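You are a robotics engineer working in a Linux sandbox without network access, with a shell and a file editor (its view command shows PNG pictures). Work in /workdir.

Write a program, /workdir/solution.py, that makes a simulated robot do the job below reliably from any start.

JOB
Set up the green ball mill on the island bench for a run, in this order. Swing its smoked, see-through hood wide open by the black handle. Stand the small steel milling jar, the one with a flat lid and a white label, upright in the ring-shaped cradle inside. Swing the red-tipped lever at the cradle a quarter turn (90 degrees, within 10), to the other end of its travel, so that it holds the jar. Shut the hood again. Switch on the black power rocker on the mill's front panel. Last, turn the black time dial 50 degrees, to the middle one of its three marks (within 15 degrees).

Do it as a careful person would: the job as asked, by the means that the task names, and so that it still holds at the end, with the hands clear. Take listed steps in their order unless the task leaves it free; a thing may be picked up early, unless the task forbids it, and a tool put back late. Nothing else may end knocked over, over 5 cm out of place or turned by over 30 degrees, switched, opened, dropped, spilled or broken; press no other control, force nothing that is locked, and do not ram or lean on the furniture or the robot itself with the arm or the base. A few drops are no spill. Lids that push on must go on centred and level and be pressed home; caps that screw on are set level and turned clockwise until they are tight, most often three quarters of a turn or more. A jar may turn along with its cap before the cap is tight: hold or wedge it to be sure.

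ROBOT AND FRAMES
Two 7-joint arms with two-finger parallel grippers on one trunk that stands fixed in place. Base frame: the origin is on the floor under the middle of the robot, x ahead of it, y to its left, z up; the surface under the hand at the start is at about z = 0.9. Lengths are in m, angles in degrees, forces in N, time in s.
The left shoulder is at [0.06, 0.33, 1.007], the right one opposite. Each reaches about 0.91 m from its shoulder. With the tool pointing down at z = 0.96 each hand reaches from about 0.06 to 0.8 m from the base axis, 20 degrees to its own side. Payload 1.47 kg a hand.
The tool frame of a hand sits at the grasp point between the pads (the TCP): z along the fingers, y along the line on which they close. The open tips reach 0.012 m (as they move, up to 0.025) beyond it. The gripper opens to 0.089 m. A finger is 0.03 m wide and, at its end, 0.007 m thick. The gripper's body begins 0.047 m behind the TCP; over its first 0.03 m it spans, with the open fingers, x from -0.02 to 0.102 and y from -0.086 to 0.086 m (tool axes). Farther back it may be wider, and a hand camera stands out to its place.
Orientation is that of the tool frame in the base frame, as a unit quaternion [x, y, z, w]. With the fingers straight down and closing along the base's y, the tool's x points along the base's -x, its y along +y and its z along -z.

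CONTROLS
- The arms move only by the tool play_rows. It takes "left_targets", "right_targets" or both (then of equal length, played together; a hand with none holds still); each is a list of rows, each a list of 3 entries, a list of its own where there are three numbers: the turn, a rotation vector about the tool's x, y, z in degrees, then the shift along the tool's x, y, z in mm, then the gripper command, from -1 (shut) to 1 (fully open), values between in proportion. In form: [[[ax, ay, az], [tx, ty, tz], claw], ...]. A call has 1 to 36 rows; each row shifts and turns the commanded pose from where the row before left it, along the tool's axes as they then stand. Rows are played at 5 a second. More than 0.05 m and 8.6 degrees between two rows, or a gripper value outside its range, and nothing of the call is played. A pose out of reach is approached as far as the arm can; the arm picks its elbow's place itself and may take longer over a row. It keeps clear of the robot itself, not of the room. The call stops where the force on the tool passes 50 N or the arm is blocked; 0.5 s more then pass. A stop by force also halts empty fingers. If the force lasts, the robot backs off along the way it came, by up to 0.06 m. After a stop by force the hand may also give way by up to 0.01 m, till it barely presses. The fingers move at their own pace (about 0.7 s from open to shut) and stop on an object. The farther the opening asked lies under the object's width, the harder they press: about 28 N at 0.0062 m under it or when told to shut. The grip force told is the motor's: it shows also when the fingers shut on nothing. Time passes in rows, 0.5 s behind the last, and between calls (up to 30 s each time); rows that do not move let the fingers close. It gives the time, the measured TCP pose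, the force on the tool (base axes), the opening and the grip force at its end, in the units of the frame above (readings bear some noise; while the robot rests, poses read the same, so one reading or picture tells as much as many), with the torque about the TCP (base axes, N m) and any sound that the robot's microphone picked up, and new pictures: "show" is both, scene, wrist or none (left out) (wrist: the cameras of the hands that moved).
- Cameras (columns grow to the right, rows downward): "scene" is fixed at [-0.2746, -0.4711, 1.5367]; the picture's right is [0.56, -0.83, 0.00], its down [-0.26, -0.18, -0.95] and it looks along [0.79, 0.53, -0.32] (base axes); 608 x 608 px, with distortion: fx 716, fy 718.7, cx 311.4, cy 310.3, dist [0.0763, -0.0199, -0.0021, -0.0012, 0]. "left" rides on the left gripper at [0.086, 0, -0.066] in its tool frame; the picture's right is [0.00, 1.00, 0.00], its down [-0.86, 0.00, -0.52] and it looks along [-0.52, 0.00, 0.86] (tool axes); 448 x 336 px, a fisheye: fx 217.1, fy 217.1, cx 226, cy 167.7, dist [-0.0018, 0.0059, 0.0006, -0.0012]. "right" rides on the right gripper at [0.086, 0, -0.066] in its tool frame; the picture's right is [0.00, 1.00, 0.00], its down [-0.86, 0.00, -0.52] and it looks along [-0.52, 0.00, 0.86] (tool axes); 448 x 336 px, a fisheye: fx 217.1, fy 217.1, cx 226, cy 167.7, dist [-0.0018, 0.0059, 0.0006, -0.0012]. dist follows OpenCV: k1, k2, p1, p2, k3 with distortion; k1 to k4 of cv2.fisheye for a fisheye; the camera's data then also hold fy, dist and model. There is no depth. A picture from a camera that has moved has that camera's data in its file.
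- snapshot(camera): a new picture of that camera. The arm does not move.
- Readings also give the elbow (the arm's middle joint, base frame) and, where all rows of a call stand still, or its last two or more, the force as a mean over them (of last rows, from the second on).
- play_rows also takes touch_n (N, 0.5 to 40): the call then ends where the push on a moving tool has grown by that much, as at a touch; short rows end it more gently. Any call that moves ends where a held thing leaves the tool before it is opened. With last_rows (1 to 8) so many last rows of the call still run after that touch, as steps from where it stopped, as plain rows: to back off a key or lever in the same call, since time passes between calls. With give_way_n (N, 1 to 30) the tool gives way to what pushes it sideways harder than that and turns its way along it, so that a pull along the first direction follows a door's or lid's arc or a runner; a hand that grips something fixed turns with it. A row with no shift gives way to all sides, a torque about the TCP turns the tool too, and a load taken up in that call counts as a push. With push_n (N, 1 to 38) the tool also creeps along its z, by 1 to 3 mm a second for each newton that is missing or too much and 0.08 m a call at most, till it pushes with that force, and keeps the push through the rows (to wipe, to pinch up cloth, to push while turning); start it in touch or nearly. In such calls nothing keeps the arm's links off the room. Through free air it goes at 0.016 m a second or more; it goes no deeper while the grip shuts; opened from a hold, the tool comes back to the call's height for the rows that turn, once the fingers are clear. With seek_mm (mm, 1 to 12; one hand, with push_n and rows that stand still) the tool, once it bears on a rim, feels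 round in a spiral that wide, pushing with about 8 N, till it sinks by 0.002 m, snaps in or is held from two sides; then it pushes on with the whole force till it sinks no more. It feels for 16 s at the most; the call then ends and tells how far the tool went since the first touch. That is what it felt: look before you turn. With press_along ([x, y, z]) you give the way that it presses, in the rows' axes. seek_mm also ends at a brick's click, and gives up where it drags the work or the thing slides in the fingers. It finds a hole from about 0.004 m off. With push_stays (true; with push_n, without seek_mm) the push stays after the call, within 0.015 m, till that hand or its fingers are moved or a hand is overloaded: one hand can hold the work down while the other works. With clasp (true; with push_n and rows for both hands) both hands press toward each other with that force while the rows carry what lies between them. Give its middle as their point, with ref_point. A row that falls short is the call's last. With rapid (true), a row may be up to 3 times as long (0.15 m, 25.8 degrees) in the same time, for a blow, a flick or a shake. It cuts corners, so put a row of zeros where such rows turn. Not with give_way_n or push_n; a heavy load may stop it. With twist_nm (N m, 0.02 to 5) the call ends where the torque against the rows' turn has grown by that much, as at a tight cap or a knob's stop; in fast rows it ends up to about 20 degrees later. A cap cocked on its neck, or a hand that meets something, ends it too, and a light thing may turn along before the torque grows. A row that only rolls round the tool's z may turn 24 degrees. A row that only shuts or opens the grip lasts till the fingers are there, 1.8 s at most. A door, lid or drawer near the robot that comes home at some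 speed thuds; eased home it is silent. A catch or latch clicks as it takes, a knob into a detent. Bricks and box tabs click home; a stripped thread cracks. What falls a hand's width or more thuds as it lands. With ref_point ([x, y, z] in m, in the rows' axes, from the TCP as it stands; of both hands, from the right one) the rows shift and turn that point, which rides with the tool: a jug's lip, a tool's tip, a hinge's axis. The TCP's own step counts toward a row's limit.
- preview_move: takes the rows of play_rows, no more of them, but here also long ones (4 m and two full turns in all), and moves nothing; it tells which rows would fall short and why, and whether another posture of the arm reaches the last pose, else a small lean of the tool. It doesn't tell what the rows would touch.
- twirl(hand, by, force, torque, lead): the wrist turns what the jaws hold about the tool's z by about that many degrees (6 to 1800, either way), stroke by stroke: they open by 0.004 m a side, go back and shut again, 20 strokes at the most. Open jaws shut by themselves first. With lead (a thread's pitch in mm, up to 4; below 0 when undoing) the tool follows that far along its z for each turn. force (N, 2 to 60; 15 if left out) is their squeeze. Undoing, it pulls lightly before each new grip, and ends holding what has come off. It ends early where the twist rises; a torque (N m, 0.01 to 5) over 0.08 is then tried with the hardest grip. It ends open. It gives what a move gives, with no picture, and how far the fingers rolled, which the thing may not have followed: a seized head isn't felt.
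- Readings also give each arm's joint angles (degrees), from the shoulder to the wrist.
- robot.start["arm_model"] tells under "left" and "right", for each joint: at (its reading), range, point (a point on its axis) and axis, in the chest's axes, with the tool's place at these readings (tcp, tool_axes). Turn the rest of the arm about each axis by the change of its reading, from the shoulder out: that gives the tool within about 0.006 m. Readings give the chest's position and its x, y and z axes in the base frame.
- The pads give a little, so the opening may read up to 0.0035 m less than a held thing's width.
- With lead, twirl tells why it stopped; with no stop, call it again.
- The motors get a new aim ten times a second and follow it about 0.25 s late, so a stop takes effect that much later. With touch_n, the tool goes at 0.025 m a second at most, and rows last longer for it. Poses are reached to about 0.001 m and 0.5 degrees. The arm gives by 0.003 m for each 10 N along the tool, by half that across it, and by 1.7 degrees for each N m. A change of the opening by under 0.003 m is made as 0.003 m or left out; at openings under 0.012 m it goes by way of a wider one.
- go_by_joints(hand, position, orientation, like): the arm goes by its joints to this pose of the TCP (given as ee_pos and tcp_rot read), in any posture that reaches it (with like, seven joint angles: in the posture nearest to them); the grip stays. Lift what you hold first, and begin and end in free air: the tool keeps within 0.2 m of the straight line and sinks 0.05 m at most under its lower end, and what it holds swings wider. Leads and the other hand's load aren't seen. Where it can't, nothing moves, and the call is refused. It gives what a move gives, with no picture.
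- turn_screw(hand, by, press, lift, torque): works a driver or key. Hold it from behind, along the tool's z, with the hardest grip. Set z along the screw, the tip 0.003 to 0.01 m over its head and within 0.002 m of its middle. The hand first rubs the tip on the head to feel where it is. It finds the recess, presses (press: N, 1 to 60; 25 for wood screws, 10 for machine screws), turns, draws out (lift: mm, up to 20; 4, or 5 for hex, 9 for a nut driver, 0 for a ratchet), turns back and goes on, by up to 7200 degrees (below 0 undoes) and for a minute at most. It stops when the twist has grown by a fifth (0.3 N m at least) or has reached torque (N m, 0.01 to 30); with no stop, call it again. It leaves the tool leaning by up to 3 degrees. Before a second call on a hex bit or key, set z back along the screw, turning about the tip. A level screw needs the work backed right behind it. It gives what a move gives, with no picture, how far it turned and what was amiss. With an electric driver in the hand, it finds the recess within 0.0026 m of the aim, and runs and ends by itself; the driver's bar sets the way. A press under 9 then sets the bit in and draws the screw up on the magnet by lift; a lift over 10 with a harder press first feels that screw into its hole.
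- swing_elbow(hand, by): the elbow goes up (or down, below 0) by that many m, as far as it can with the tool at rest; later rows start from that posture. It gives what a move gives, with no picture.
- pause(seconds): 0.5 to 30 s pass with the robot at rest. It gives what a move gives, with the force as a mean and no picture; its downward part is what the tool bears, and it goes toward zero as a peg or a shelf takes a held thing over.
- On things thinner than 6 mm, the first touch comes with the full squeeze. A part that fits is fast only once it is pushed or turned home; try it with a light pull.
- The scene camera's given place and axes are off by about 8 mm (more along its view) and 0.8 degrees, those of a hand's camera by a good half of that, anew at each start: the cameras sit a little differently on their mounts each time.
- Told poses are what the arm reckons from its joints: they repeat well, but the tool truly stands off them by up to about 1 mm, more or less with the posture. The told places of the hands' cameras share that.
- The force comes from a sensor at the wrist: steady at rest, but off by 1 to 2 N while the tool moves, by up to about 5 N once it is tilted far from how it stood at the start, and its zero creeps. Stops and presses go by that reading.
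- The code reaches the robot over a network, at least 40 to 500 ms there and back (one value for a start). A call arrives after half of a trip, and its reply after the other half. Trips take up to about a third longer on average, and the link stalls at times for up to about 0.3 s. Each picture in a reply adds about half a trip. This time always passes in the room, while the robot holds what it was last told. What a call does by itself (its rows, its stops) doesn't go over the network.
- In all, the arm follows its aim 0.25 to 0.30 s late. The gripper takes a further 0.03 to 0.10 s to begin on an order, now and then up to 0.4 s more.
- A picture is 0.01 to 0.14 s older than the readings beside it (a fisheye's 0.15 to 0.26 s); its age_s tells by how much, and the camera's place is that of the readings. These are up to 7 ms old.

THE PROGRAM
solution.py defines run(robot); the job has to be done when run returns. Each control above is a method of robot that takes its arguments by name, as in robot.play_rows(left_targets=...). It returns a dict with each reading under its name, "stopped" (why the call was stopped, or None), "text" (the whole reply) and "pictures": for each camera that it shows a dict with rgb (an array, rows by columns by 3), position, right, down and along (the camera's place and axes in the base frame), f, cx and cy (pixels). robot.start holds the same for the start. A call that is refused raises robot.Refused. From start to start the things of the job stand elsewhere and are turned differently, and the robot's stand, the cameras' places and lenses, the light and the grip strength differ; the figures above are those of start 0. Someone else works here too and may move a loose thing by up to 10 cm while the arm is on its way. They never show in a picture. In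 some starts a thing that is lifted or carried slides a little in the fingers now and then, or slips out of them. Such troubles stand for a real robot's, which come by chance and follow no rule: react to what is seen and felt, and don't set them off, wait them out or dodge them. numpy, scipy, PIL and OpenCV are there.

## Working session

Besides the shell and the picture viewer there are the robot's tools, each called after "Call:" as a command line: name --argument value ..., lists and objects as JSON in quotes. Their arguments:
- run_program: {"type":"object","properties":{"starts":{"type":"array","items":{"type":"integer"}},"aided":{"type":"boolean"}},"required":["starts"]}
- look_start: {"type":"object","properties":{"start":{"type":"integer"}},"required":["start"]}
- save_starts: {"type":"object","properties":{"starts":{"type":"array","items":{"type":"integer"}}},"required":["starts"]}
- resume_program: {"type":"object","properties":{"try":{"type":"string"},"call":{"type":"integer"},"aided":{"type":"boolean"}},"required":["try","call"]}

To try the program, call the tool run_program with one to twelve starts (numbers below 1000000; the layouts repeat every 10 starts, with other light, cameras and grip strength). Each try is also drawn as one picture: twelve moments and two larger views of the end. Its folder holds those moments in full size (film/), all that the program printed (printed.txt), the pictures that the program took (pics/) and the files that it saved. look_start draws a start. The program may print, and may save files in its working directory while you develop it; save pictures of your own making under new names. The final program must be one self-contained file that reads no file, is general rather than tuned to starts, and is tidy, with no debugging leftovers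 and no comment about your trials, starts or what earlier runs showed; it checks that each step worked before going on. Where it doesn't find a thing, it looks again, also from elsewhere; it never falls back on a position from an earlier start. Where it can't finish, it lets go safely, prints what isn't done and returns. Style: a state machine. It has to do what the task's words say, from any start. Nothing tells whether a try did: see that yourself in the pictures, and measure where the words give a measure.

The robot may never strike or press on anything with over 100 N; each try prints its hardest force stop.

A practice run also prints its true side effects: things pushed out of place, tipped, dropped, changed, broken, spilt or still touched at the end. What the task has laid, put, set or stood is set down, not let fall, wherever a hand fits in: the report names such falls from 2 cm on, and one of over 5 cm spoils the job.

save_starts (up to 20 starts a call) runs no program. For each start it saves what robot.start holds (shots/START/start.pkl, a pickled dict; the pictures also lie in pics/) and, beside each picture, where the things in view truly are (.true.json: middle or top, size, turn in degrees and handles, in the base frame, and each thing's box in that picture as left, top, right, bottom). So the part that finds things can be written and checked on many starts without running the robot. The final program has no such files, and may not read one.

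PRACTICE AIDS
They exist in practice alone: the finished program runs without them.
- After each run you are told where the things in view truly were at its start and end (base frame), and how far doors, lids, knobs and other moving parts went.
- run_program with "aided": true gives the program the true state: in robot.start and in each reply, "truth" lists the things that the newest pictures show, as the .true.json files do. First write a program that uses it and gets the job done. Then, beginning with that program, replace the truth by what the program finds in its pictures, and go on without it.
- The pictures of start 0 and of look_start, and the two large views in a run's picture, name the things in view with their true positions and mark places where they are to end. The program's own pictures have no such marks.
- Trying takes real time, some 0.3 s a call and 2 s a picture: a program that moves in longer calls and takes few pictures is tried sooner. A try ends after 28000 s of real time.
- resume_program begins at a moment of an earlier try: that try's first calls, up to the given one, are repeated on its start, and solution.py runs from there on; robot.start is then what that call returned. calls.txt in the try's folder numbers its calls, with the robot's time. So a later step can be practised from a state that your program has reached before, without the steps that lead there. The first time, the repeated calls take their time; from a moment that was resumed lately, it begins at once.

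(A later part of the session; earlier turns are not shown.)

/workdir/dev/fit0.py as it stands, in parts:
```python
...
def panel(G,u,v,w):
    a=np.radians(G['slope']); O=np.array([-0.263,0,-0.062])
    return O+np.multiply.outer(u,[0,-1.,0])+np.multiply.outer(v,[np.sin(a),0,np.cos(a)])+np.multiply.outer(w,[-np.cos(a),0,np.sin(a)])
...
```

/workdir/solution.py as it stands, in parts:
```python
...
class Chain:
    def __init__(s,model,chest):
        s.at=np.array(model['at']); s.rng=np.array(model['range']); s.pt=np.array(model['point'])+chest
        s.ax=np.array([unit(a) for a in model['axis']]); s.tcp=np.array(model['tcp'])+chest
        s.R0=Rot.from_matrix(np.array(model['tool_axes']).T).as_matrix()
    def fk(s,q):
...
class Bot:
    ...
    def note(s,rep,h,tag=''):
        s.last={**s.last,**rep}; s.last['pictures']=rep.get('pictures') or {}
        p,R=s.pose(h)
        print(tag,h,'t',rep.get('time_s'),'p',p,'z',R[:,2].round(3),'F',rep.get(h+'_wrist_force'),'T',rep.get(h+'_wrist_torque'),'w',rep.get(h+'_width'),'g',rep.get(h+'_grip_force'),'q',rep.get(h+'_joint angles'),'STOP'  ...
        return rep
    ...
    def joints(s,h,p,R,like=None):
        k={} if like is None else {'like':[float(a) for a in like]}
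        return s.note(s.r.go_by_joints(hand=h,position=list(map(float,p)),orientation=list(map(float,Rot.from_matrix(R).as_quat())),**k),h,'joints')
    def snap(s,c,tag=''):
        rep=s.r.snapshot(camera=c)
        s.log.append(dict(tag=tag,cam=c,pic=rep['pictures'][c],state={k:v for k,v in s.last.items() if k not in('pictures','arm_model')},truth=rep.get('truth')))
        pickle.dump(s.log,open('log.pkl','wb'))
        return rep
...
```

```bash
cd /workdir && for s in 2 7; do head -12 runs/006_start$s/printed.txt | cut -c1-900; echo; done
```

```text
move left t 1.4 p [0.3265 0.3296 1.3103] z [ 0.  0. -1.] F [0.1, -0.6, 0.4] T [0.08, 0.02, 0.0] w 0.0888 g 0.0 q [64.2, -27.7, -31.9, 74.3, -18.2, 128.3, -156.1]   
move left t 2.9 p [0.2707 0.4201 1.3297] z [ 0.002 -0.002 -1.   ] F [0.0, -0.1, 0.2] T [0.0, 0.0, 0.0] w 0.0888 g 0.1 q [66.0, -36.3, -30.2, 69.1, -27.5, 139.9, -161.0]   
roll left t 4.2 p [0.2711 0.4206 1.3296] z [-0.003 -0.003 -1.   ] F [-0.1, 0.2, 0.1] T [-0.02, -0.01, 0.0] w 0.0888 g 0.0 q [103.7, -47.7, -22.0, 63.1, -43.2, 156.4, -175.2]   
move right t 5.5 p [ 0.3267 -0.3295  1.3095] z [ 0.004  0.002 -1.   ] F [-0.2, 0.3, 0.1] T [-0.05, -0.02, -0.01] w 0.0888 g 0.1 q [59.9, -26.9, -30.3, 75.0, -16.7, 127.3, -157.9]   
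move right t 6.8 p [ 0.27   -0.3013  1.3306] z [ 0.004 -0.    -1.   ] F [-0.1, 0.0, -0.4] T [0.0, 0.0, -0.01] w 0.0888 g 0.0 q [58.2, -28.8, -20.8, 73.0, -13.8, 133.2, -149.7]   
roll right t 9.3 p [ 0.2705 -0.3008  1.3302] z [-0.002 -0.002 -1.   ] F [-0.5, 0.2, 0.2] T [-0.04, -0.06, -0.01] w 0.0888 g 0.1 q [2.9, -24.4, 2.4, 73.8, 1.2, 130.7, 6.1]   
move right t 11.6 p [ 0.3188 -0.1199  1.2108] z [ 0.707  0.    -0.707] F [-0.2, 0.3, 0.2] T [-0.05, 0.01, -0.02] w 0.0888 g 0.1 q [4.7, -60.7, 28.6, 132.8, 5.1, 62.8, 28.1]   
0.8337557315826416 {'stopped': None, 'text': 'every row is in reach', 'every row is in reach': '', 'truth': [{'name': 'mill hood', 'centre': [0.562, -0.09, 1.103], 'handles': [[0.423, -0.09, 1.1]], 'moves': 'turns', 'axis': [0.0, 1.0, 0.0], 'pivot': [0.672, -0.09, 1.04], 'now': -0.0, 'shut_open': [0.0, 80.0]}, {'name': 'milling jar', 'centre': [0.333, 0.063, 0.929], 'size': [0.044, 0.044, 0.058], 'yaw': 78.0, 'tilt': 0, 'foot_top_z': [0.9, 0.958]}, {'name': 'ball mill power switch', 'centre': [0.406, 0.01, 0.987], 'handles': [[0.397, 0.01, 0.978]], 'moves': 'turns', 'axis': [0.0, 1.0, 0.0], 'pivot': [0.408, 0.01, 0.986], 'now': -7.0, 'shut_open': [-7.0, 7.0]}, {'name': 'ball mill time dial', 'centre': [0.4, -0.2, 0.984], 'handles': [[0.398, -0.2, 0.985]], 'moves': 'turns', 'axis': [0.86, 0.0, -0.51], 'pivot': [0.409, -0.2, 0.978], 'now': -0.0, 'shut_open': [0.0, 100.0]}, {'name': 'ball m
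0.5621607303619385 {'stopped': None, 'text': 'right hand would fall short: row 1 (row 1: the arm is stretched; short by 0.065 m and 6.0 degrees; no clear posture reaches the last pose from here)', 'right hand would fall short': 'row 1 (row 1: the arm is stretched; short by 0.065 m and 6.0 degrees; no clear posture reaches the last pose from here)', 'truth': [{'name': 'mill hood', 'centre': [0.562, -0.09, 1.103], 'handles': [[0.423, -0.09, 1.1]], 'moves': 'turns', 'axis': [0.0, 1.0, 0.0], 'pivot': [0.672, -0.09, 1.04], 'now': -0.0, 'shut_open': [0.0, 80.0]}, {'name': 'milling jar', 'centre': [0.333, 0.063, 0.929], 'size': [0.044, 0.044, 0.058], 'yaw': 78.0, 'tilt': 0, 'foot_top_z': [0.9, 0.958]}, {'name': 'ball mill power switch', 'centre': [0.406, 0.01, 0.987], 'handles': [[0.397, 0.01, 0.978]], 'moves': 'turns', 'axis': [0.0, 1.0, 0.0], 'pivot': [0.408, 0.01, 0.986], 'now': -7.0, 'shut_
0.5010740756988525 {'stopped': None, 'text': 'right hand would fall short: row 1 (row 1: joint 4 at its end (1 is at the shoulder); short by 0.09 m and 12.0 degrees; no clear posture reaches the last pose from here; it does with the tool turned by [-5.0, -1.0, -30.0] degrees about the base axes)', 'right hand would fall short': 'row 1 (row 1: joint 4 at its end (1 is at the shoulder); short by 0.09 m and 12.0 degrees; no clear posture reaches the last pose from here; it does with the tool turned by [-5.0, -1.0, -30.0] degrees about the base axes)', 'truth': [{'name': 'mill hood', 'centre': [0.562, -0.09, 1.103], 'handles': [[0.423, -0.09, 1.1]], 'moves': 'turns', 'axis': [0.0, 1.0, 0.0], 'pivot': [0.672, -0.09, 1.04], 'now': -0.0, 'shut_open': [0.0, 80.0]}, {'name': 'milling jar', 'centre': [0.333, 0.063, 0.929], 'size': [0.044, 0.044, 0.058], 'yaw': 78.0, 'tilt': 0, 'foot_top_z': [0.9,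 
0.7247507572174072 {'stopped': None, 'text': 'right hand would fall short: row 1 (row 1: the arm is stretched; short by 0.07 m and 13.0 degrees; no clear posture reaches the last pose from here)', 'right hand would fall short': 'row 1 (row 1: the arm is stretched; short by 0.07 m and 13.0 degrees; no clear posture reaches the last pose from here)', 'truth': [{'name': 'mill hood', 'centre': [0.562, -0.09, 1.103], 'handles': [[0.423, -0.09, 1.1]], 'moves': 'turns', 'axis': [0.0, 1.0, 0.0], 'pivot': [0.672, -0.09, 1.04], 'now': -0.0, 'shut_open': [0.0, 80.0]}, {'name': 'milling jar', 'centre': [0.333, 0.063, 0.929], 'size': [0.044, 0.044, 0.058], 'yaw': 78.0, 'tilt': 0, 'foot_top_z': [0.9, 0.958]}, {'name': 'ball mill power switch', 'centre': [0.406, 0.01, 0.987], 'handles': [[0.397, 0.01, 0.978]], 'moves': 'turns', 'axis': [0.0, 1.0, 0.0], 'pivot': [0.408, 0.01, 0.986], 'now': -7.0, 'shut_
move right t 15.7 p [ 0.3001 -0.4803  1.2981] z [ 0.495 -0.08  -0.865] F [0.2, 0.9, -0.4] T [-0.15, 0.01, -0.07] w 0.0888 g 0.1 q [3.3, -49.4, -16.7, 107.0, -11.5, 90.5, -4.5]   

move left t 1.5 p [0.4332 0.3296 1.311 ] z [ 0.002  0.    -1.   ] F [0.1, -0.1, 0.2] T [0.0, 0.0, 0.0] w 0.0887 g 0.0 q [-111.2, -19.0, 78.4, 52.5, 24.2, 128.8, 162.3]   
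move left t 3.8 p [0.27   0.4197 1.3297] z [ 0.002  0.    -1.   ] F [0.0, -0.3, 0.2] T [0.03, 0.0, 0.0] w 0.0887 g 0.0 q [-86.3, -29.1, 26.8, 71.2, 17.9, 133.9, 130.0]   
roll left t 5.7 p [0.2715 0.4204 1.3297] z [ 0.003  0.006 -1.   ] F [-0.1, 0.0, 0.1] T [0.0, -0.02, -0.01] w 0.0887 g 0.1 q [-145.9, -46.9, 23.2, 64.3, 42.0, 154.0, 175.4]   
move right t 7.2 p [ 0.3268 -0.3299  1.3101] z [ 0.  0. -1.] F [-0.5, -0.2, 0.1] T [0.03, -0.07, -0.01] w 0.0887 g 0.1 q [59.9, -26.6, -30.5, 74.6, -16.6, 127.5, -158.2]   
move right t 8.7 p [ 0.27   -0.3003  1.3302] z [ 0.002 -0.002 -1.   ] F [-0.4, 0.3, -0.3] T [-0.05, -0.04, 0.0] w 0.0887 g 0.0 q [58.2, -28.7, -20.8, 73.1, -13.7, 133.2, -149.6]   
roll right t 11.3 p [ 0.2707 -0.3008  1.3294] z [-0.004  0.    -1.   ] F [-0.7, -0.2, 0.1] T [0.02, -0.11, -0.01] w 0.0887 g 0.0 q [2.9, -24.3, 2.3, 73.8, 1.3, 130.8, 5.9]   
move right t 13.8 p [ 0.3196 -0.12    1.2109] z [ 0.709 -0.003 -0.705] F [-0.5, 0.4, -0.2] T [-0.04, -0.09, -0.03] w 0.0887 g 0.0 q [4.7, -60.4, 28.6, 132.6, 4.8, 62.7, 28.5]   
0.6708419322967529 {'stopped': None, 'text': 'every row is in reach', 'every row is in reach': '', 'truth': [{'name': 'mill hood', 'centre': [0.662, -0.14, 1.103], 'handles': [[0.523, -0.14, 1.1]], 'moves': 'turns', 'axis': [0.0, 1.0, 0.0], 'pivot': [0.772, -0.14, 1.04], 'now': -0.0, 'shut_open': [0.0, 80.0]}, {'name': 'milling jar', 'centre': [0.457, 0.0, 0.929], 'size': [0.044, 0.044, 0.058], 'yaw': -18.0, 'tilt': 0, 'foot_top_z': [0.9, 0.958]}, {'name': 'ball mill power switch', 'centre': [0.506, -0.04, 0.987], 'handles': [[0.497, -0.04, 0.978]], 'moves': 'turns', 'axis': [0.0, 1.0, 0.0], 'pivot': [0.508, -0.04, 0.986], 'now': -7.0, 'shut_open': [-7.0, 7.0]}, {'name': 'ball mill time dial', 'centre': [0.5, -0.25, 0.984], 'handles': [[0.498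, -0.25, 0.985]], 'moves': 'turns', 'axis': [0.86, 0.0, -0.51], 'pivot': [0.509, -0.25, 0.978], 'now': -0.0, 'shut_open': [0.0, 100.0]}, {'name': 'm
1.0763072967529297 {'stopped': None, 'text': 'right hand would fall short: row 1 (row 1: the arm would meet the other arm; short by 0.29 m and 28.0 degrees; no clear posture reaches the last pose from here)', 'right hand would fall short': 'row 1 (row 1: the arm would meet the other arm; short by 0.29 m and 28.0 degrees; no clear posture reaches the last pose from here)', 'truth': [{'name': 'mill hood', 'centre': [0.662, -0.14, 1.103], 'handles': [[0.523, -0.14, 1.1]], 'moves': 'turns', 'axis': [0.0, 1.0, 0.0], 'pivot': [0.772, -0.14, 1.04], 'now': -0.0, 'shut_open': [0.0, 80.0]}, {'name': 'milling jar', 'centre': [0.457, 0.0, 0.929], 'size': [0.044, 0.044, 0.058], 'yaw': -18.0, 'tilt': 0, 'foot_top_z': [0.9, 0.958]}, {'name': 'ball mill power switch', 'centre': [0.506, -0.04, 0.987], 'handles': [[0.497, -0.04, 0.978]], 'moves': 'turns', 'axis': [0.0, 1.0, 0.0], 'pivot': [0.508, -0.04, 0
0.7083125114440918 {'stopped': None, 'text': 'right hand would fall short: row 1 (row 1: joint 4 at its end (1 is at the shoulder); short by 0.09 m and 12.0 degrees; no clear posture reaches the last pose from here; it does with the tool turned by [-5.0, -1.0, -30.0] degrees about the base axes)', 'right hand would fall short': 'row 1 (row 1: joint 4 at its end (1 is at the shoulder); short by 0.09 m and 12.0 degrees; no clear posture reaches the last pose from here; it does with the tool turned by [-5.0, -1.0, -30.0] degrees about the base axes)', 'truth': [{'name': 'mill hood', 'centre': [0.662, -0.14, 1.103], 'handles': [[0.523, -0.14, 1.1]], 'moves': 'turns', 'axis': [0.0, 1.0, 0.0], 'pivot': [0.772, -0.14, 1.04], 'now': -0.0, 'shut_open':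 [0.0, 80.0]}, {'name': 'milling jar', 'centre': [0.457, 0.0, 0.929], 'size': [0.044, 0.044, 0.058], 'yaw': -18.0, 'tilt': 0, 'foot_top_z': [0.9, 0
0.9159376621246338 {'stopped': None, 'text': 'right hand would fall short: row 1 (row 1: the arm is stretched; short by 0.069 m and 13.0 degrees; no clear posture reaches the last pose from here)', 'right hand would fall short': 'row 1 (row 1: the arm is stretched; short by 0.069 m and 13.0 degrees; no clear posture reaches the last pose from here)', 'truth': [{'name': 'mill hood', 'centre': [0.662, -0.14, 1.103], 'handles': [[0.523, -0.14, 1.1]], 'moves': 'turns', 'axis': [0.0, 1.0, 0.0], 'pivot': [0.772, -0.14, 1.04], 'now': -0.0, 'shut_open': [0.0, 80.0]}, {'name': 'milling jar', 'centre': [0.457, 0.0, 0.929], 'size': [0.044, 0.044, 0.058], 'yaw': -18.0, 'tilt': 0, 'foot_top_z': [0.9, 0.958]}, {'name': 'ball mill power switch', 'centre': [0.506, -0.04, 0.987], 'handles': [[0.497, -0.04, 0.978]], 'moves': 'turns', 'axis': [0.0, 1.0, 0.0], 'pivot': [0.508, -0.04, 0.986], 'now': -7.0, 's
move right t 18.7 p [ 0.3004 -0.4801  1.2986] z [ 0.49  -0.08  -0.868] F [-0.1, 0.7, -0.1] T [-0.1, -0.03, -0.06] w 0.0887 g 0.1 q [3.4, -49.1, -16.8, 106.6, -11.6, 90.8, -4.4]   
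```

```bash
cd /workdir && cat > dev/core.py <<'E'
"""Set up the ball mill for a run: hood, jar, lever, hood, power rocker, time dial.

The hand cameras do all the looking. The mill is found by the edges of its front
panel, seen from several sides, which also tells how the camera sits on its mount.
From then on poses are in the mill's frame: the origin is the middle of the hood's
hinge, x runs from the front panel to the back, y to the left and z up.
Lengths are in m, angles in degrees, forces in N.
"""
from collections import Counter, namedtuple
from enum import Enum
from itertools import product

import cv2
import numpy as np
from scipy.ndimage import gaussian_filter1d
from scipy.optimize import least_squares
from scipy.spatial.transform import Rotation

# ---------------------------------------------------------------- geometry

X, Y, Z = np.eye(3)
Pose = namedtuple("Pose", "position axes")
Outline = namedtuple("Outline", "points tangents outward")
Jar = namedtuple("Jar", "middle axis")  # the axis runs from the foot to the lid


def vec(*values):
    return np.array(values, float)


def unit(v):
    return v / (np.linalg.norm(v, axis=-1, keepdims=True) + 1e-12)


def dot(a, b):
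    return np.sum(a * b, axis=-1)


def ramp(value, low, high):
    return np.clip((value - low) / (high - low), 0, 1)


def rot(axis, angle):
    return Rotation.from_rotvec(axis * np.radians(angle)).as_matrix()


def turn_between(a, b):
    """Rotation vector in degrees that takes axes a to axes b, in the axes a."""
    return Rotation.from_matrix(a.T @ b).as_rotvec(degrees=True)


def aim(pitch, yaw=0.0, roll=0.0):
    """Tool axes with the fingers pitched down from +x; at roll 0 the camera is on top."""
    return rot(Z, yaw) @ rot(Y, pitch) @ np.column_stack([Z, -Y, X]) @ rot(Z, roll)


def backed(pose, distance, up=0.0):
    return Pose(pose.position - distance * pose.axes[:, 2] + up * Z, pose.axes)


def in_frame(frame, pose):
    """A pose of the base frame as seen from frame = (x, y, z, yaw)."""
    axes = rot(Z, frame[3])
    return Pose((pose.position - frame[:3]) @ axes, axes.T @ pose.axes)


def grid(*ranges):
    return np.stack(np.meshgrid(*ranges, indexing="ij"), -1).reshape(-1, len(ranges))


def circle(middle, radius, a, b, count):
    angles = np.linspace(0, 2 * np.pi, count, endpoint=False)[:, None]
    radial = np.cos(angles) * a + np.sin(angles) * b
    return Outline(middle + radius * radial, np.cos(angles) * b - np.sin(angles) * a, radial)


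def segment(start, end, outward, count):
    points = np.linspace(start, end, count + 2)[1:-1]
    return Outline(points, np.tile(unit(end - start), (count, 1)), np.tile(outward, (count, 1)))


def joined(outlines):
    return Outline(*map(np.concatenate, zip(*outlines)))


def picked(outline, which):
    return Outline(*(part[which] for part in outline))


# ---------------------------------------------------------------- the things' build

BENCH_HEIGHT = 0.9  # base frame, roughly
BENCH_Z, DECK_Z = -0.14, 0.0
BENCH_EDGE_X, MILL_FOOT_X, DECK_FRONT_X, MILL_HALF_WIDTH = -0.42, -0.293, -0.225, 0.21

PANEL_SLOPE = 31.1
PANEL_MIDDLE = vec(-0.263, 0, -0.062)
PANEL_RIGHT, PANEL_UP, PANEL_OUT = -Y, rot(Y, PANEL_SLOPE) @ Z, rot(Y, PANEL_SLOPE) @ -X

HANDLE = vec(-0.25, 0, 0.06)
HANDLE_THICKNESS = 0.010
HOOD_OPEN = 80.0

CRADLE = vec(-0.122, 0, 0.004)  # middle of its floor
CRADLE_DEPTH, CRADLE_RADIUS = 0.030, 0.023
LEVER_PIVOT = vec(-0.122, -0.05, 0.071)
LEVER_SET = 90.0

DIAL_RIGHT, DIAL_HEIGHT, DIAL_WIDTH = 0.11, 0.022, 0.024
ROCKER_RIGHT, ROCKER_ON_UP, ROCKER_HEIGHT = -0.10, 0.016, 0.011

JAR_HEIGHT, JAR_RADIUS, LID_HEIGHT, LID_RADIUS = 0.058, 0.020, 0.013, 0.022
JAR_PARTS = ((-JAR_HEIGHT / 2, JAR_HEIGHT / 2 - LID_HEIGHT, JAR_RADIUS),
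             (JAR_HEIGHT / 2 - LID_HEIGHT, JAR_HEIGHT / 2, LID_RADIUS))

# Boxes (low corner, high corner) that the hand stays out of while the hood is open.
KEEP_OUT = np.array([
    [(-1.000, -1.000, -1.000), (1.000, 1.000, BENCH_Z)],   # bench
    [(-0.275, 0.085, -0.072), (-0.250, 0.115, -0.035)],    # rocker
    [(-0.290, -0.185, -0.075), (-0.250, -0.095, -0.038)],  # dial and start button
    [(-0.153, -0.031, 0.000), (-0.030, 0.031, 0.035)],     # cradle
    [(-0.186, -0.060, 0.000), (-0.108, -0.040, 0.079)],    # lever
    [(-0.040, -0.175, 0.000), (0.100, 0.175, 0.260)],      # open hood
    [(-0.245, 0.315, -0.140), (0.100, 0.700, -0.045)],     # neighbour on the left: base,
    [(-0.190, 0.330, -0.140), (0.100, 0.700, 0.400)],      # frame,
    [(-0.285, 0.410, -0.110), (-0.240, 0.470, -0.055)],    # valve
    [(-0.295, 0.345, 0.110), (-0.150, 0.375, 0.235)],      # and handle
    [(-0.300, -0.700, -0.140), (0.100, -0.360, 0.200)],    # neighbour on the right
])

FULL_OPENING = 0.089
FINGER_HALF_WIDTH = 0.015


def on_panel(right, up, out):
    return (PANEL_MIDDLE + np.multiply.outer(right, PANEL_RIGHT)
            + np.multiply.outer(up, PANEL_UP) + np.multiply.outer(out, PANEL_OUT))


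def panel_rectangle(half_width, bottom, top, out, sign, counts):
    """A rectangle on the panel; 'outward' points to its brighter side."""
    corners = [on_panel(r * half_width, u, out) for r, u in ((-1, bottom), (1, bottom), (1, top), (-1, top))]
    normals = (-PANEL_UP, PANEL_RIGHT, PANEL_UP, -PANEL_RIGHT)
    return joined(segment(corners[i], corners[(i + 1) % 4], sign * normals[i], counts[i % 2]) for i in range(4))


PANEL_EDGES = joined([panel_rectangle(0.0598, -0.0112, 0.0147, 0.0041, -1, (20, 6)),    # display
                      panel_rectangle(0.2002, -0.0515, 0.0551, 0.0016, 1, (36, 12))])   # dark face


def tip_reach(opening):
    """How far the finger tips stand out beyond the grasp point."""
    return 0.025 - 0.013 * (opening / FULL_OPENING) ** 3


def hand_points(opening):
    """Points all over the gripper, in the tool frame."""
    tip = tip_reach(opening)
    fingers = [(x, side * (opening / 2 + bulge), tip - back)
               for x in (-FINGER_HALF_WIDTH, FINGER_HALF_WIDTH) for side in (-1, 1)
               for back, bulge in ((0, 0.007), (0.015, 0.010), (0.03, 0.016), (0.045, 0.026), (0.06, 0.036))]
    body = grid((-0.02, 0.02), np.linspace(-1, 1, 7) * (opening / 2 + 0.04), (-0.047, -0.077, -0.11))
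    camera = grid((0.05, 0.08, 0.115), (-0.03, 0, 0.03), (-0.047, -0.075, -0.10))
    back = grid((-0.058,), (-0.03, 0, 0.03), (-0.075, -0.115))
    return np.vstack([fingers, body, camera, back])


def room_at(points):
    """The least distance of the points from the bench, the mill and its neighbours."""
    x, y, z = points.T
    mill = np.max([(points - PANEL_MIDDLE) @ PANEL_OUT - 0.003, np.abs(y) - MILL_HALF_WIDTH,
                   z - DECK_Z, MILL_FOOT_X - x], axis=0)
    boxes = np.maximum(KEEP_OUT[:, 0] - points[:, None], points[:, None] - KEEP_OUT[:, 1]).max(-1)
    return min(mill.min(), boxes.min())


def room_for_hand(pose, opening):
    return room_at(pose.position + hand_points(opening) @ pose.axes.T)


def over_deck(point):
    return (point[..., 0] > DECK_FRONT_X) & (np.abs(point[..., 1]) < MILL_HALF_WIDTH)


def support_under(point):
    return DECK_Z if over_deck(point) else BENCH_Z


# ---------------------------------------------------------------- pictures

class View:
    """One fisheye picture of a hand camera, with the place it was taken from."""

    def __init__(self, picture, tool, opening):
        self.rgb = np.asarray(picture["rgb"], np.float32)
        self.log = cv2.GaussianBlur(np.log(self.rgb + 8), (0, 0), 0.9)
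        self.focal = vec(picture["f"], picture.get("fy", picture["f"]))
        self.centre = vec(picture["cx"], picture["cy"])
        self.distortion = np.r_[picture["dist"][3::-1], 1.0]
        axes = np.column_stack([picture["right"], picture["down"], picture["along"]])
        self.told = Pose(vec(*picture["position"]), Rotation.from_matrix(axes).as_matrix())
        self.tool, self.opening = tool, opening

    def place(self, frame, mount):
        """Express the view in a frame; mount is the camera's shift and turn (radians) on the hand."""
        position, axes = self.told
        camera = Pose(position + axes @ mount[:3], axes @ Rotation.from_rotvec(mount[3:]).as_matrix())
        self.eye, self.axes = in_frame(frame, camera)
        self.hand = in_frame(frame, self.tool)
        return self

    def project(self, points):
        local = (points - self.eye) @ self.axes
        across = np.hypot(local[..., 0], local[..., 1]) + 1e-12
        angle = np.arctan2(across, local[..., 2])
        scale = angle * np.polyval(self.distortion, angle * angle) / across
        return local[..., :2] * scale[..., None] * self.focal + self.centre

    def sees(self, points):
        """Which points lie in the picture and not behind the gripper."""
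        pixels = self.project(points)
        seen = (np.all((pixels > 4) & (pixels < vec(*self.rgb.shape[1::-1]) - 5), axis=-1)
                & (np.linalg.norm((pixels - self.centre) / self.focal, axis=-1) < 1.02))
        eye = (self.eye - self.hand.position) @ self.hand.axes
        rays = (points - self.eye) @ self.hand.axes
        for face in (FINGER_HALF_WIDTH + 0.002, 0, -FINGER_HALF_WIDTH):
            share = (face - eye[0]) / np.minimum(rays[..., 0], -1e-9)
            aside = np.abs(eye[1] + share * rays[..., 1]) - self.opening / 2
            behind = tip_reach(self.opening) + 0.003 - eye[2] - share * rays[..., 2]
            finger = (behind > 0) & (aside > -0.002) & (aside < 0.009 + 0.55 * behind)
            seen &= ~((share < 1) & (finger | (eye[2] + share * rays[..., 2] < -0.04)))
        return seen

    @staticmethod
    def read(image, pixels):
        flat = pixels.reshape(-1, 2).astype(np.float32)
        padded = np.pad(flat, ((0, -len(flat) % 1024), (0, 0))).reshape(-1, 1024, 2)
        values = cv2.remap(image, padded, None, cv2.INTER_LINEAR, borderMode=cv2.BORDER_REPLICATE)
        return values.reshape(-1, 3)[:len(flat)].reshape(pixels.shape[:-1] + (3,))

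    def colour(self, points):
        """Logarithm of red, green and blue where the points show."""
        return self.read(self.log, self.project(points))

    def brightness(self, points):
        return self.colour(points).mean(-1)

    def edges(self, outline, reach, brighter_outside):
        """Look across an outline for the nearest strong edges, up to reach pixels away.

        Gives their pixels, the directions of search, and where an edge was found.
        """
        pixels = self.project(outline.points)
        along = unit(self.project(outline.points + 1e-4 * outline.tangents) - pixels)
        normal = along[:, ::-1] * (-1, 1)
        normal *= np.sign(dot(normal, self.project(outline.points + 1e-4 * outline.outward) - pixels))[:, None]
        steps = np.arange(-reach - 1, reach + 1.01, 0.25)
        track = pixels[:, None] + normal[:, None] * steps[:, None]
        profile = np.mean([self.read(self.rgb, track + k * along[:, None]) for k in (-1, 0, 1)], axis=0)
        slope = 4 * gaussian_filter1d(profile, 3, axis=1, order=1, mode="nearest")
        strength = slope.mean(-1) if brighter_outside else np.sqrt(np.mean(slope ** 2, axis=-1))
        best = 4 + (strength * np.exp(-0.5 * (steps / reach) ** 2))[:, 4:-4].argmax(1)
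        rows = np.arange(len(best))
        best += np.stack([strength[rows, best + k] for k in range(-3, 4)]).argmax(0) - 3
        before, peak, after = (strength[rows, best + k] for k in (-1, 0, 1))
        shift = steps[best] + 0.125 * (before - after) / np.minimum(before - 2 * peak + after, -1e-6)
        found = (peak >= before) & (peak >= after) & (peak > 0.8 + 0.015 * profile.mean((1, 2)))
        return pixels + normal * shift[:, None], normal, found & self.sees(outline.points)


# ---------------------------------------------------------------- seeing the mill

def search_mill(view):
    """Rough frame of the mill from one picture, and how well the panel matches (0 to 1)."""
    view.place(np.zeros(4), np.zeros(6))
    sparse = picked(PANEL_EDGES, slice(None, None, 2))
    origins = grid(np.arange(0.55, 0.95, 0.006), np.arange(-0.4, 0.35, 0.006), [BENCH_HEIGHT - BENCH_Z])
    best = (0.0, None)
    for yaw in np.arange(-24, 25, 3):
        axes = rot(Z, yaw)
        display = origins + axes @ PANEL_MIDDLE
        contrast = view.brightness(display) - view.brightness(display - axes @ PANEL_UP * 0.03)
        likely = origins[(contrast > 0.3) & view.sees(display)]
        if len(likely):
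            points, step = likely[:, None] + sparse.points @ axes.T, 0.006 * sparse.outward @ axes.T
            rise = view.brightness(points + step) - view.brightness(points - step)
            scores = (np.tanh(rise / 0.4) * view.sees(points)).mean(1)
            if scores.max() > best[0]:
                best = (scores.max(), np.r_[likely[scores.argmax()], yaw])
    return best[1], best[0]


def fit_panel(views, frame, mount, frame_known=False):
    """Adjust the mill's frame and the camera's mount till the panel's edges fit all views.

    Gives both, and the share of the edges that agree in the worst view.
    """
    expected = np.r_[frame if frame_known else (*frame[:2], BENCH_HEIGHT - BENCH_Z, frame[3]), np.zeros(7)]
    spread = np.r_[(1e-4, 1e-4, 1e-4, 0.01) if frame_known else (0.1, 0.1, 0.004, 20),
                   0.004, 0.004, 0.008, 0.012, 0.012, 0.012, 1.0]
    values = np.r_[frame, mount, 0.0]

    def misses(trial, sightings):
        return [(dot(view.place(trial[:4], trial[4:10]).project(PANEL_EDGES.points) - pixels, normal)
                 - trial[10])[found] for view, (pixels, normal, found) in zip(views, sightings)]

    for reach in (14, 8, 4, 2, 2):
        sightings = [view.place(values[:4], values[4:10]).edges(PANEL_EDGES, reach, True) for view in views]
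        scale = reach / 4

        def residuals(trial):
            miss = np.concatenate(misses(trial, sightings))
            return np.r_[miss / (1 + (miss / scale) ** 2) ** 0.375, (trial - expected) / spread]

        values = least_squares(residuals, values, x_scale=np.minimum(spread, 1)).x
    shares = [np.sum(np.abs(miss) < 1) / max(view.sees(PANEL_EDGES.points).sum(), 60)
              for view, miss in zip(views, misses(values, sightings))]
    return values[:4], values[4:10], min(shares)


def hood_angle(view):
    """The hood's angle by its black handle, or None if the handle doesn't show."""
    angles = np.arange(-4, HOOD_OPEN + 4, 0.25)
    bar = HANDLE + np.outer(np.linspace(-0.03, 0.03, 13), Y)
    points = np.array([bar @ rot(Y, angle).T for angle in angles])
    beside = 0.0075 * unit(np.cross(points - view.eye, Y))
    inside = np.mean([view.brightness(points + k * beside) for k in (-0.3, 0, 0.3)], axis=0)
    darker = np.minimum(view.brightness(points + beside), view.brightness(points - beside)) - inside
    scores = (np.tanh(darker / 0.25) * view.sees(points)).mean(1)
    return angles[scores.argmax()] if scores.max() > 0.2 else None


def lever_angle(view):
    """The lever's angle by its red tip, or None if no red shows."""
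    angles = np.arange(-30, 121, 1.0)
    arm = np.outer(np.linspace(0.040, 0.054, 8), -X)
    colour = view.colour(np.array([LEVER_PIVOT + arm @ rot(Z, -angle).T for angle in angles]))
    red = ramp(colour[..., 0] - colour[..., 1], 0.3, 0.6).mean(1)
    return np.average(angles, weights=red) if red.sum() > 8 else None


def empty_cradle(view):
    """The middle of the cradle's floor, or None unless its open ring is seen."""
    middle = CRADLE.copy()
    for reach in (6, 3, 2):
        ring = circle(middle + CRADLE_DEPTH * Z, CRADLE_RADIUS, X, Y, 48)
        pixels, normal, found = view.edges(ring, reach, True)
        if found.sum() < 24:
            return None
        fit = least_squares(lambda s: dot(view.project(ring.points + (*s, 0)) - pixels, normal)[found],
                            np.zeros(2), loss="soft_l1", f_scale=0.5, x_scale=0.001)
        middle[:2] += fit.x
    return middle if np.sum(np.abs(fit.fun) < 1.2) > 28 else None


def display_lit(view):
    """Whether there is writing on the display, as there is while the power is on."""
    spots = grid(np.linspace(-0.05, 0.05, 80), np.linspace(-0.006, 0.010, 14))
    values = view.brightness(on_panel(spots[:, 0], spots[:, 1], 0.004))
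    return np.mean(values < np.percentile(values, 75) - 0.25) > 0.04


def pointer_angle(view):
    """The angle of the dial's white line, clockwise from the middle mark, or None."""
    steps = np.arange(-0.0115, 0.0116, 0.0004)
    right, up = np.meshgrid(steps, steps)
    values = view.brightness(on_panel(DIAL_RIGHT + right, up, DIAL_HEIGHT))
    on_knob = np.hypot(right, up) < 0.0115
    dark, bright = np.median(values[on_knob]), values[np.hypot(right, up) < 0.008].max()
    if bright - dark < 0.4:
        return None
    labels = cv2.connectedComponents((on_knob & (values > (dark + bright) / 2)).astype(np.uint8))[1]
    line = np.column_stack([right.ravel(), up.ravel()])[(labels == labels[values == bright][0]).ravel()]
    direction = np.linalg.eigh(np.cov(line.T))[1][:, 1]
    return np.degrees(np.arctan2(*direction * np.sign(direction @ line.mean(0))))


def bench_colour(views):
    """The bench's usual colour in front of the mill, as this camera renders it."""
    spots = grid(np.linspace(BENCH_EDGE_X + 0.02, MILL_FOOT_X - 0.04, 8), np.linspace(-0.2, 0.3, 40), [BENCH_Z])
    return np.median(np.vstack([view.colour(spots)[view.sees(spots)] for view in views]), axis=0)


# ---------------------------------------------------------------- seeing the jar

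def hits_jar(jar, eye, points):
    """Whether the sight lines through the points meet the jar."""
    rays, start = unit(points - eye), eye - jar.middle
    rate = rays @ jar.axis
    rate = np.where(np.abs(rate) < 1e-6, 1e-6, rate)
    flat_rays, flat_start = rays - np.outer(rate, jar.axis), start - (start @ jar.axis) * jar.axis
    nearest = -(flat_rays @ flat_start) / (dot(flat_rays, flat_rays) + 1e-12)
    hit = np.zeros(len(points), bool)
    for low, high, radius in JAR_PARTS:
        ends = (vec(low, high)[:, None] - start @ jar.axis) / rate
        closest = flat_start + np.clip(nearest, ends.min(0), ends.max(0))[:, None] * flat_rays
        hit |= np.linalg.norm(closest, axis=1) < radius
    return hit


def jar_outline(jar, eye):
    """The jar's silhouette as seen from the eye."""
    offset = eye - jar.middle
    side = unit(np.cross(jar.axis, offset))
    front = np.cross(side, jar.axis)
    pieces = []
    for low, high, radius in JAR_PARTS:
        ends = jar.middle + low * jar.axis, jar.middle + high * jar.axis
        pieces += [circle(end, radius, side, front, 36) for end in ends]
        lean = radius / (offset @ front + 1e-9)
        for sign in (-1, 1) if lean < 1 else ():
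            radial = lean * front + sign * np.sqrt(1 - lean ** 2) * side
            pieces.append(segment(ends[0] + radius * radial, ends[1] + radius * radial, radial,
                                  int((high - low) / 0.004)))
    points, tangents, _ = joined(pieces)
    across = unit(np.cross(tangents, points - eye))
    left, right = (hits_jar(jar, eye, points + sign * 2e-4 * across) for sign in (1, -1))
    return picked(Outline(points, tangents, np.where(left[:, None], -across, across)), left != right)


def steel_share(colour, bench):
    """How much a colour is that of bare steel: the bench's hue, and not far darker."""
    relative = colour - bench
    level = relative.mean(-1)
    tint = np.linalg.norm(relative - level[..., None], axis=-1)
    return ramp(tint, 0.17, 0.09) * ramp(level, -1.45, -1.1), level


def standing_out(view, points, outward, bench):
    """For points of a supposed silhouette: is there steel inside and something else outside?"""
    steel_inside, level_inside = steel_share(view.colour(points - 0.0035 * outward), bench)
    steel_outside, level_outside = steel_share(view.colour(points + 0.0035 * outward), bench)
    return steel_inside * np.maximum(1 - steel_outside, ramp(level_outside - level_inside, 0.03, 0.16))


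def match_jar(view, middles, axis, bench):
    """How well a jar along this axis matches at each of many places, and how much of it is in sight."""
    sight = unit(middles - view.eye)[:, None]
    side = unit(np.cross(axis, sight))
    depth, lengthwise = np.cross(side, axis), np.cross(sight, side)
    lengthwise *= np.sign(lengthwise @ axis)[..., None]
    squash = dot(depth, lengthwise)[..., None]
    angles = np.linspace(0, np.pi, 9)[:, None]
    radius = (JAR_RADIUS + LID_RADIUS) / 2
    points, outward = [], []
    for sign in (-1, 1):
        rim = np.cos(angles) * side + sign * np.sign(squash) * np.sin(angles) * depth
        points += [sign * JAR_HEIGHT / 2 * axis + radius * rim,
                   np.outer((-0.015, 0, 0.015), axis) + sign * radius * side]
        outward += [unit(np.cos(angles) * np.abs(squash) * side + sign * np.sin(angles) * lengthwise),
                    np.repeat(sign * side, 3, axis=1)]
    points, outward = middles[:, None] + np.concatenate(points, 1), np.concatenate(outward, 1)
    seen = view.sees(points) & ~behind_mill(view.eye, points)
    return (standing_out(view, points, outward, bench) * seen).mean(1), seen.mean(1)


def behind_mill(eye, points):
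    """Whether the mill's body lies between the eye and the points."""
    normals = np.array([PANEL_OUT, Y, -Y, Z, X])
    limits = vec(PANEL_MIDDLE @ PANEL_OUT, MILL_HALF_WIDTH, MILL_HALF_WIDTH, DECK_Z - 0.003, 0.02)
    rates = (points - eye) @ normals.T + 1e-12
    crossings = (limits - normals @ eye) / rates
    return np.where(rates < 0, crossings, 0).max(-1) < np.where(rates > 0, crossings, 1).min(-1).clip(max=1)


def resting(place, axis):
    """A jar that stands or lies on the bench or the deck at this place."""
    rise = JAR_HEIGHT / 2 if abs(axis[2]) > 0.7 else (JAR_RADIUS + LID_RADIUS) / 2
    return Jar(vec(place[0], place[1], support_under(place) + rise), axis)


def search_jar(views, bench):
    """The best-matching rough poses of a standing or lying jar on the bench or the deck."""
    places = grid(np.arange(BENCH_EDGE_X - 0.03, -0.02, 0.004), np.arange(-0.45, 0.62, 0.004), [0.0])
    under_mill = (places[:, 0] > MILL_FOOT_X - 0.012) & (np.abs(places[:, 1]) < MILL_HALF_WIDTH + 0.012)
    places = places[~under_mill | over_deck(places)]
    places[:, 2] = np.where(over_deck(places), DECK_Z, BENCH_Z)
    for view in views:
        core = places + 0.025 * Z
        steel, level = steel_share(view.colour(core), bench)
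        places = places[(steel > 0.5) | ~view.sees(core) | behind_mill(view.eye, core)]
    places = places[views[-1].sees(places + 0.025 * Z) & ~behind_mill(views[-1].eye, places + 0.025 * Z)]
    found = []
    for axis in [Z] + [rot(Z, heading) @ X for heading in range(0, 180, 20)] if len(places) else []:
        middles = places + (resting(places[0], axis).middle[2] - places[0, 2]) * Z
        match, seen = np.sum([match_jar(view, middles, axis, bench) for view in views], axis=0)
        scores = match / (seen + 0.3)
        found.append((scores.max(), Jar(middles[scores.argmax()], axis)))
    return [jar for score, jar in sorted(found, key=lambda item: -item[0])[:3] if score > 0.3]


def fit_jar(views, jar, bench, freedom=(0.02, 0.02, 1e-4)):
    """Shift the jar (and turn a lying one) till its silhouette fits the views.

    Gives the jar and, for each view, the share of its silhouette that agrees.
    """
    start, values = jar, np.zeros(4)
    spread = np.r_[freedom, 30]

    def moved(points, by):
        return (points - start.middle) @ rot(Z, by[3]).T + start.middle + by[:3]

    for reach in (0.006, 0.004, 0.002, 0.002):
        sightings = []
        for view in views:
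            outline = jar_outline(jar, view.eye)
            outline = picked(outline, view.sees(outline.points) & ~behind_mill(view.eye, outline.points))
            size = np.linalg.norm(jar.middle - view.eye) / view.focal[0]
            if len(outline.points) >= 12:
                at_start = (outline.points - jar.middle) @ rot(Z, values[3]) + start.middle
                sightings.append((view, at_start, size, outline, *view.edges(outline, max(reach / size, 2), False)))

        def misses(trial):
            return [dot(view.project(moved(points, trial)) - pixels, normal) * size / 0.001
                    for view, points, size, _, pixels, normal, _ in sightings]

        def residuals(trial):
            miss = np.concatenate([[]] + [m[s[-1]] for m, s in zip(misses(trial), sightings)])
            return np.r_[miss / (1 + (miss / (300 * reach)) ** 2) ** 0.375, trial / spread]

        values = least_squares(residuals, values, x_scale=(0.001, 0.001, 0.001, 1)).x
        jar = Jar(start.middle + values[:3], rot(Z, values[3]) @ start.axis)
    shares = dict.fromkeys(views, 0.0)
    for miss, (view, _, _, outline, _, _, found) in zip(misses(values), sightings):
        steel = steel_share(view.colour(outline.points - 0.0035 * outline.outward), bench)[0]
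        shares[view] = np.mean(found * steel * ramp(np.abs(miss), 2.2, 0.7))
    return jar, list(shares.values())


def find_jar(views, bench):
    """The jar that best explains the views, or None if none does."""
    fits = [fit_jar(views, Jar(jar.middle, sign * jar.axis), bench)
            for jar in search_jar(views, bench) for sign in (1, -1)]
    jar, shares = max(fits, key=lambda fit: np.sum(fit[1]), default=(None, [0]))
    return jar if shares[-1] > 0.55 else None


# ---------------------------------------------------------------- arms

class Setback(Exception):
    """A step did not go as it should."""


class Arm:
    """One arm with its gripper and camera. Poses are in the frame that it is given."""

    def __init__(self, robot, side):
        self.robot, self.side, self.reading = robot, side, robot.start
        self.frame, self.mount = np.zeros(4), np.zeros(6)
        self.opening = self.width

    def told(self, name):
        return self.reading[f"{self.side}_{name}"]

    @property
    def base_pose(self):
        return Pose(vec(*self.told("ee_pos")), Rotation.from_quat(self.told("tcp_rot")).as_matrix())

    @property
    def pose(self):
        return in_frame(self.frame, self.base_pose)

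    @property
    def width(self):
        return self.told("width")

    def holds(self, width, within=0.004):
        return self.opening == 0 and abs(self.width - width) < within

    def legs(self, way, step, turn):
        """The way cut into rows, each with the pose at which it ends."""
        claw = float(np.clip(2 * self.opening / FULL_OPENING - 1, -1, 1))
        (position, axes), legs = self.pose, []
        for goal in way:
            shift, twist = goal.position - position, turn_between(axes, goal.axes)
            count = max(1, int(np.ceil(max(np.linalg.norm(shift) / step, np.linalg.norm(twist) / turn))))
            for _ in range(count):
                row = [(twist / count).tolist(), (1000 * shift @ axes / count).tolist(), claw]
                position = position + shift / count
                axes = axes @ Rotation.from_rotvec(twist / count, degrees=True).as_matrix()
                legs.append((row, Pose(position, axes)))
        return legs + [([[0, 0, 0], [0, 0, 0], claw], Pose(position, axes))]

    def play(self, rows, **options):
        self.reading = self.robot.play_rows(**{f"{self.side}_targets": rows}, **options)
        return self.reading["stopped"]

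    def reaches(self, *way):
        rows = [row for row, _ in self.legs(way, step=0.2, turn=40)]
        return "fall short" not in self.robot.preview_move(**{f"{self.side}_targets": rows})["text"]

    def move(self, *way, opening=None, step=0.04, turn=8.0, touch=None):
        """Go through the poses. With touch, end where the push grows by that much, and tell if it did."""
        self.opening = self.opening if opening is None else opening
        legs = self.legs(way, step, turn)
        for first in range(0, len(legs), 36):
            rows, poses = zip(*legs[first:first + 36])
            stopped = self.play(list(rows), **({"touch_n": touch} if touch else {}))
            if stopped and touch:
                return True
            if stopped:
                raise Setback(stopped)
            if (np.linalg.norm(self.pose.position - poses[-1].position) > 0.015
                    or np.linalg.norm(turn_between(self.pose.axes, poses[-1].axes)) > 7):
                raise Setback(f"the {self.side} arm fell short of its pose")
        return False

    def grip(self, opening):
        self.opening = opening
        self.play([self.legs([], 1, 1)[0][0]])

    def look(self):
        picture = self.robot.snapshot(camera=self.side)["pictures"][self.side]
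        return View(picture, self.base_pose, self.width).place(self.frame, self.mount)

    def face_forward(self):
        """Point the fingers down with the camera ahead, rolling the way that unwinds the wrist."""
        model = self.robot.start["arm_model"][self.side]
        unwinding = -np.sign(self.told("joint angles")[6] * np.dot(model["axis"][6], model["tool_axes"][2]))
        position, axes = self.pose
        goal = aim(90)
        roll = np.degrees(np.arctan2(goal[:, 0] @ axes[:, 1], goal[:, 0] @ axes[:, 0]))
        if abs(roll) > 90 and np.sign(roll) != unwinding:
            roll += 360 * unwinding
        self.move(Pose(position, axes @ rot(Z, roll / 2)), Pose(position, goal))


# ---------------------------------------------------------------- poses of the work

def handle_grip(angle, open_pitch):
    """The hand on the handle at this angle of the hood: one finger above the bar, one below."""
    axes = aim(20 + (open_pitch - 20) * angle / HOOD_OPEN, 0, -90) @ rot(Y, -12)
    return backed(Pose(rot(Y, angle) @ (HANDLE - 0.005 * Y), axes), 0.012)


def lever_push(angle):
    """The shut fingers with their tips against the lever's red end, at this angle of the lever."""
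    pitch, axes = 25, aim(25, 45)
    swing = rot(Z, -angle)
    way = swing @ Y
    lead = 0.007 * abs(way @ axes[:, 1]) + 0.009 * np.tan(np.radians(pitch)) * abs(way @ unit(X + Y))
    lower_edge = LEVER_PIVOT + swing @ vec(-0.05, -0.0075, -0.0045) - lead * way
    return Pose(lower_edge - axes @ vec(-FINGER_HALF_WIDTH, 0, tip_reach(0)), axes)


def rocker_push(out):
    """The shut fingers with their upper edge over the rocker's 'I' half, this far out of the panel."""
    axes = aim(45)
    return Pose(on_panel(ROCKER_RIGHT, ROCKER_ON_UP, out) - axes @ vec(FINGER_HALF_WIDTH, 0, tip_reach(0)), axes)


def dial_grip(roll):
    return Pose(on_panel(DIAL_RIGHT, 0, DIAL_HEIGHT + 0.009), aim(PANEL_SLOPE, 0, roll))


def lid_grip(jar, pitch, yaw):
    """The hand on the upper end of a standing jar, shallow enough to clear the cradle's rim."""
    return backed(Pose(jar.middle + (JAR_HEIGHT / 2 - 0.008) * Z, aim(pitch, yaw)), 0.014)


def carrying(foot, axes, hold):
    """The hand's pose that puts a held, upright jar's foot there; hold is its middle in the tool frame."""
    return Pose(foot + JAR_HEIGHT / 2 * Z - axes @ hold, axes)


PARKED = {"left": Pose(vec(0.24, 0.46, 1.33), aim(90)), "right": Pose(vec(0.26, -0.36, 1.33), aim(90))}
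FIRST_LOOKS = [Pose(vec(0.32, -0.12, 1.22), aim(45, yaw)) for yaw in (0, 30, -30)] + [
    Pose(vec(0.34, -0.05, 1.33), aim(55))]
SURVEY_LOOKS = [Pose(vec(-0.35, 0.00, 0.06), aim(42)),
                Pose(vec(-0.36, 0.12, 0.02), aim(18, -15, 25)),
                Pose(vec(-0.34, 0.04, 0.09), aim(45, 30, -20)),
                backed(handle_grip(0, 20), 0.07)]
DECK_LOOK = Pose(vec(-0.185, 0.0, 0.135), aim(42, 20))
JAR_LOOKS = [Pose(vec(-0.32, 0.00, 0.10), aim(48, 15)),
             Pose(vec(-0.34, 0.19, 0.05), aim(45, 35)),
             Pose(vec(-0.37, 0.29, 0.02), aim(40, 45)),
             Pose(vec(-0.30, 0.22, 0.10), aim(35, 10)),
             DECK_LOOK,
             Pose(vec(-0.31, -0.12, 0.12), aim(50, -15))]
READY = Pose(vec(-0.31, 0.0, 0.17), aim(45, 10))
BESIDE_OPEN_HOOD = Pose(vec(-0.17, 0.0, 0.28), aim(30, 0, -70))


# ---------------------------------------------------------------- the job

class State(Enum):
    RAISE_HANDS = "raise the hands"
    FIND_MILL = "find the mill"
    OPEN_HOOD = "open the hood"
    CHECK_CRADLE = "see the open cradle"
    FIND_JAR = "find the jar"
    PICK_JAR = "pick up the jar"
    SEAT_JAR = "stand the jar in the cradle"
    SWING_LEVER = "swing the lever"
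    SHUT_HOOD = "shut the hood"
    SWITCH_ON = "switch on the power"
    TURN_DIAL = "turn the time dial"
    DONE = "done"


class Job:
    """Each state is a method that does its step, checks it and names the next state."""

    def __init__(self, robot):
        self.robot = robot
        self.left, self.right = Arm(robot, "left"), Arm(robot, "right")
        self.visits = Counter()
        self.bench = self.cradle = self.jar = self.hold = self.pitch = None
        self.jar_views = []

    def run(self):
        state = State.RAISE_HANDS
        while state is not State.DONE:
            self.visits[state] += 1
            print("STATE", state.value)
            try:
                state = getattr(self, state.name.lower())()
            except (Setback, self.robot.Refused) as why:
                print(f"Could not {state.value}: {why}")
                return

    def raise_hands(self):
        for arm in (self.left, self.right):
            position, axes = arm.pose
            parked = PARKED[arm.side].position
            arm.move(Pose(vec(*position[:2], max(position[2], 1.31)), axes), Pose(parked, axes))
            arm.face_forward()
        return State.FIND_MILL

    def find_mill(self):
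        arm = self.right
        arm.frame = np.zeros(4)
        for pose in FIRST_LOOKS:
            arm.move(pose, opening=FULL_OPENING)
            views = [arm.look()]
            frame, match = search_mill(views[0])
            print("coarse", frame, match)
            if match > 0.45:
                frame, mount, share = fit_panel(views, frame, arm.mount)
                print("fit", frame, mount, share)
                if share > 0.6:
                    break
        else:
            raise Setback("no front panel is seen")
        for pose in SURVEY_LOOKS:
            arm.frame, arm.mount = frame, mount
            if arm.reaches(pose):
                arm.move(pose)
                views.append(arm.look())
                frame, mount, share = fit_panel(views, frame, mount)
                print("fit", frame, mount, share)
                if share < 0.6:
                    raise Setback("the views of the panel disagree")
        if len(views) < 3:
            raise Setback("the panel can't be seen from enough sides")
        arm.frame, arm.mount = frame, mount
        self.bench = bench_colour(views)
        return State.OPEN_HOOD

    def open_pitch(self):
        """The steepest hold on the open hood's handle that leaves the arm some reach to spare."""
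        for pitch in (30, 22, 14):
            if self.right.reaches(backed(handle_grip(HOOD_OPEN, pitch), -0.012)):
                return pitch
        raise Setback("the open hood's handle is out of reach")

    def swing_hood(self, start, goal):
        """Take the handle, swing the hood to its stop, easing it home, and let go."""
        arm, pitch, way = self.right, self.open_pitch(), np.sign(goal - start)
        arm.move(backed(handle_grip(start, pitch), 0.05), opening=0.03)
        angle = hood_angle(arm.look())
        print("hood", angle, pitch)
        if arm.move(handle_grip(start, pitch), step=0.008, touch=8):
            raise Setback("the fingers met something at the handle")
        arm.grip(0)
        if not arm.holds(HANDLE_THICKNESS):
            raise Setback("the fingers missed the handle")
        near = goal - 6 * way
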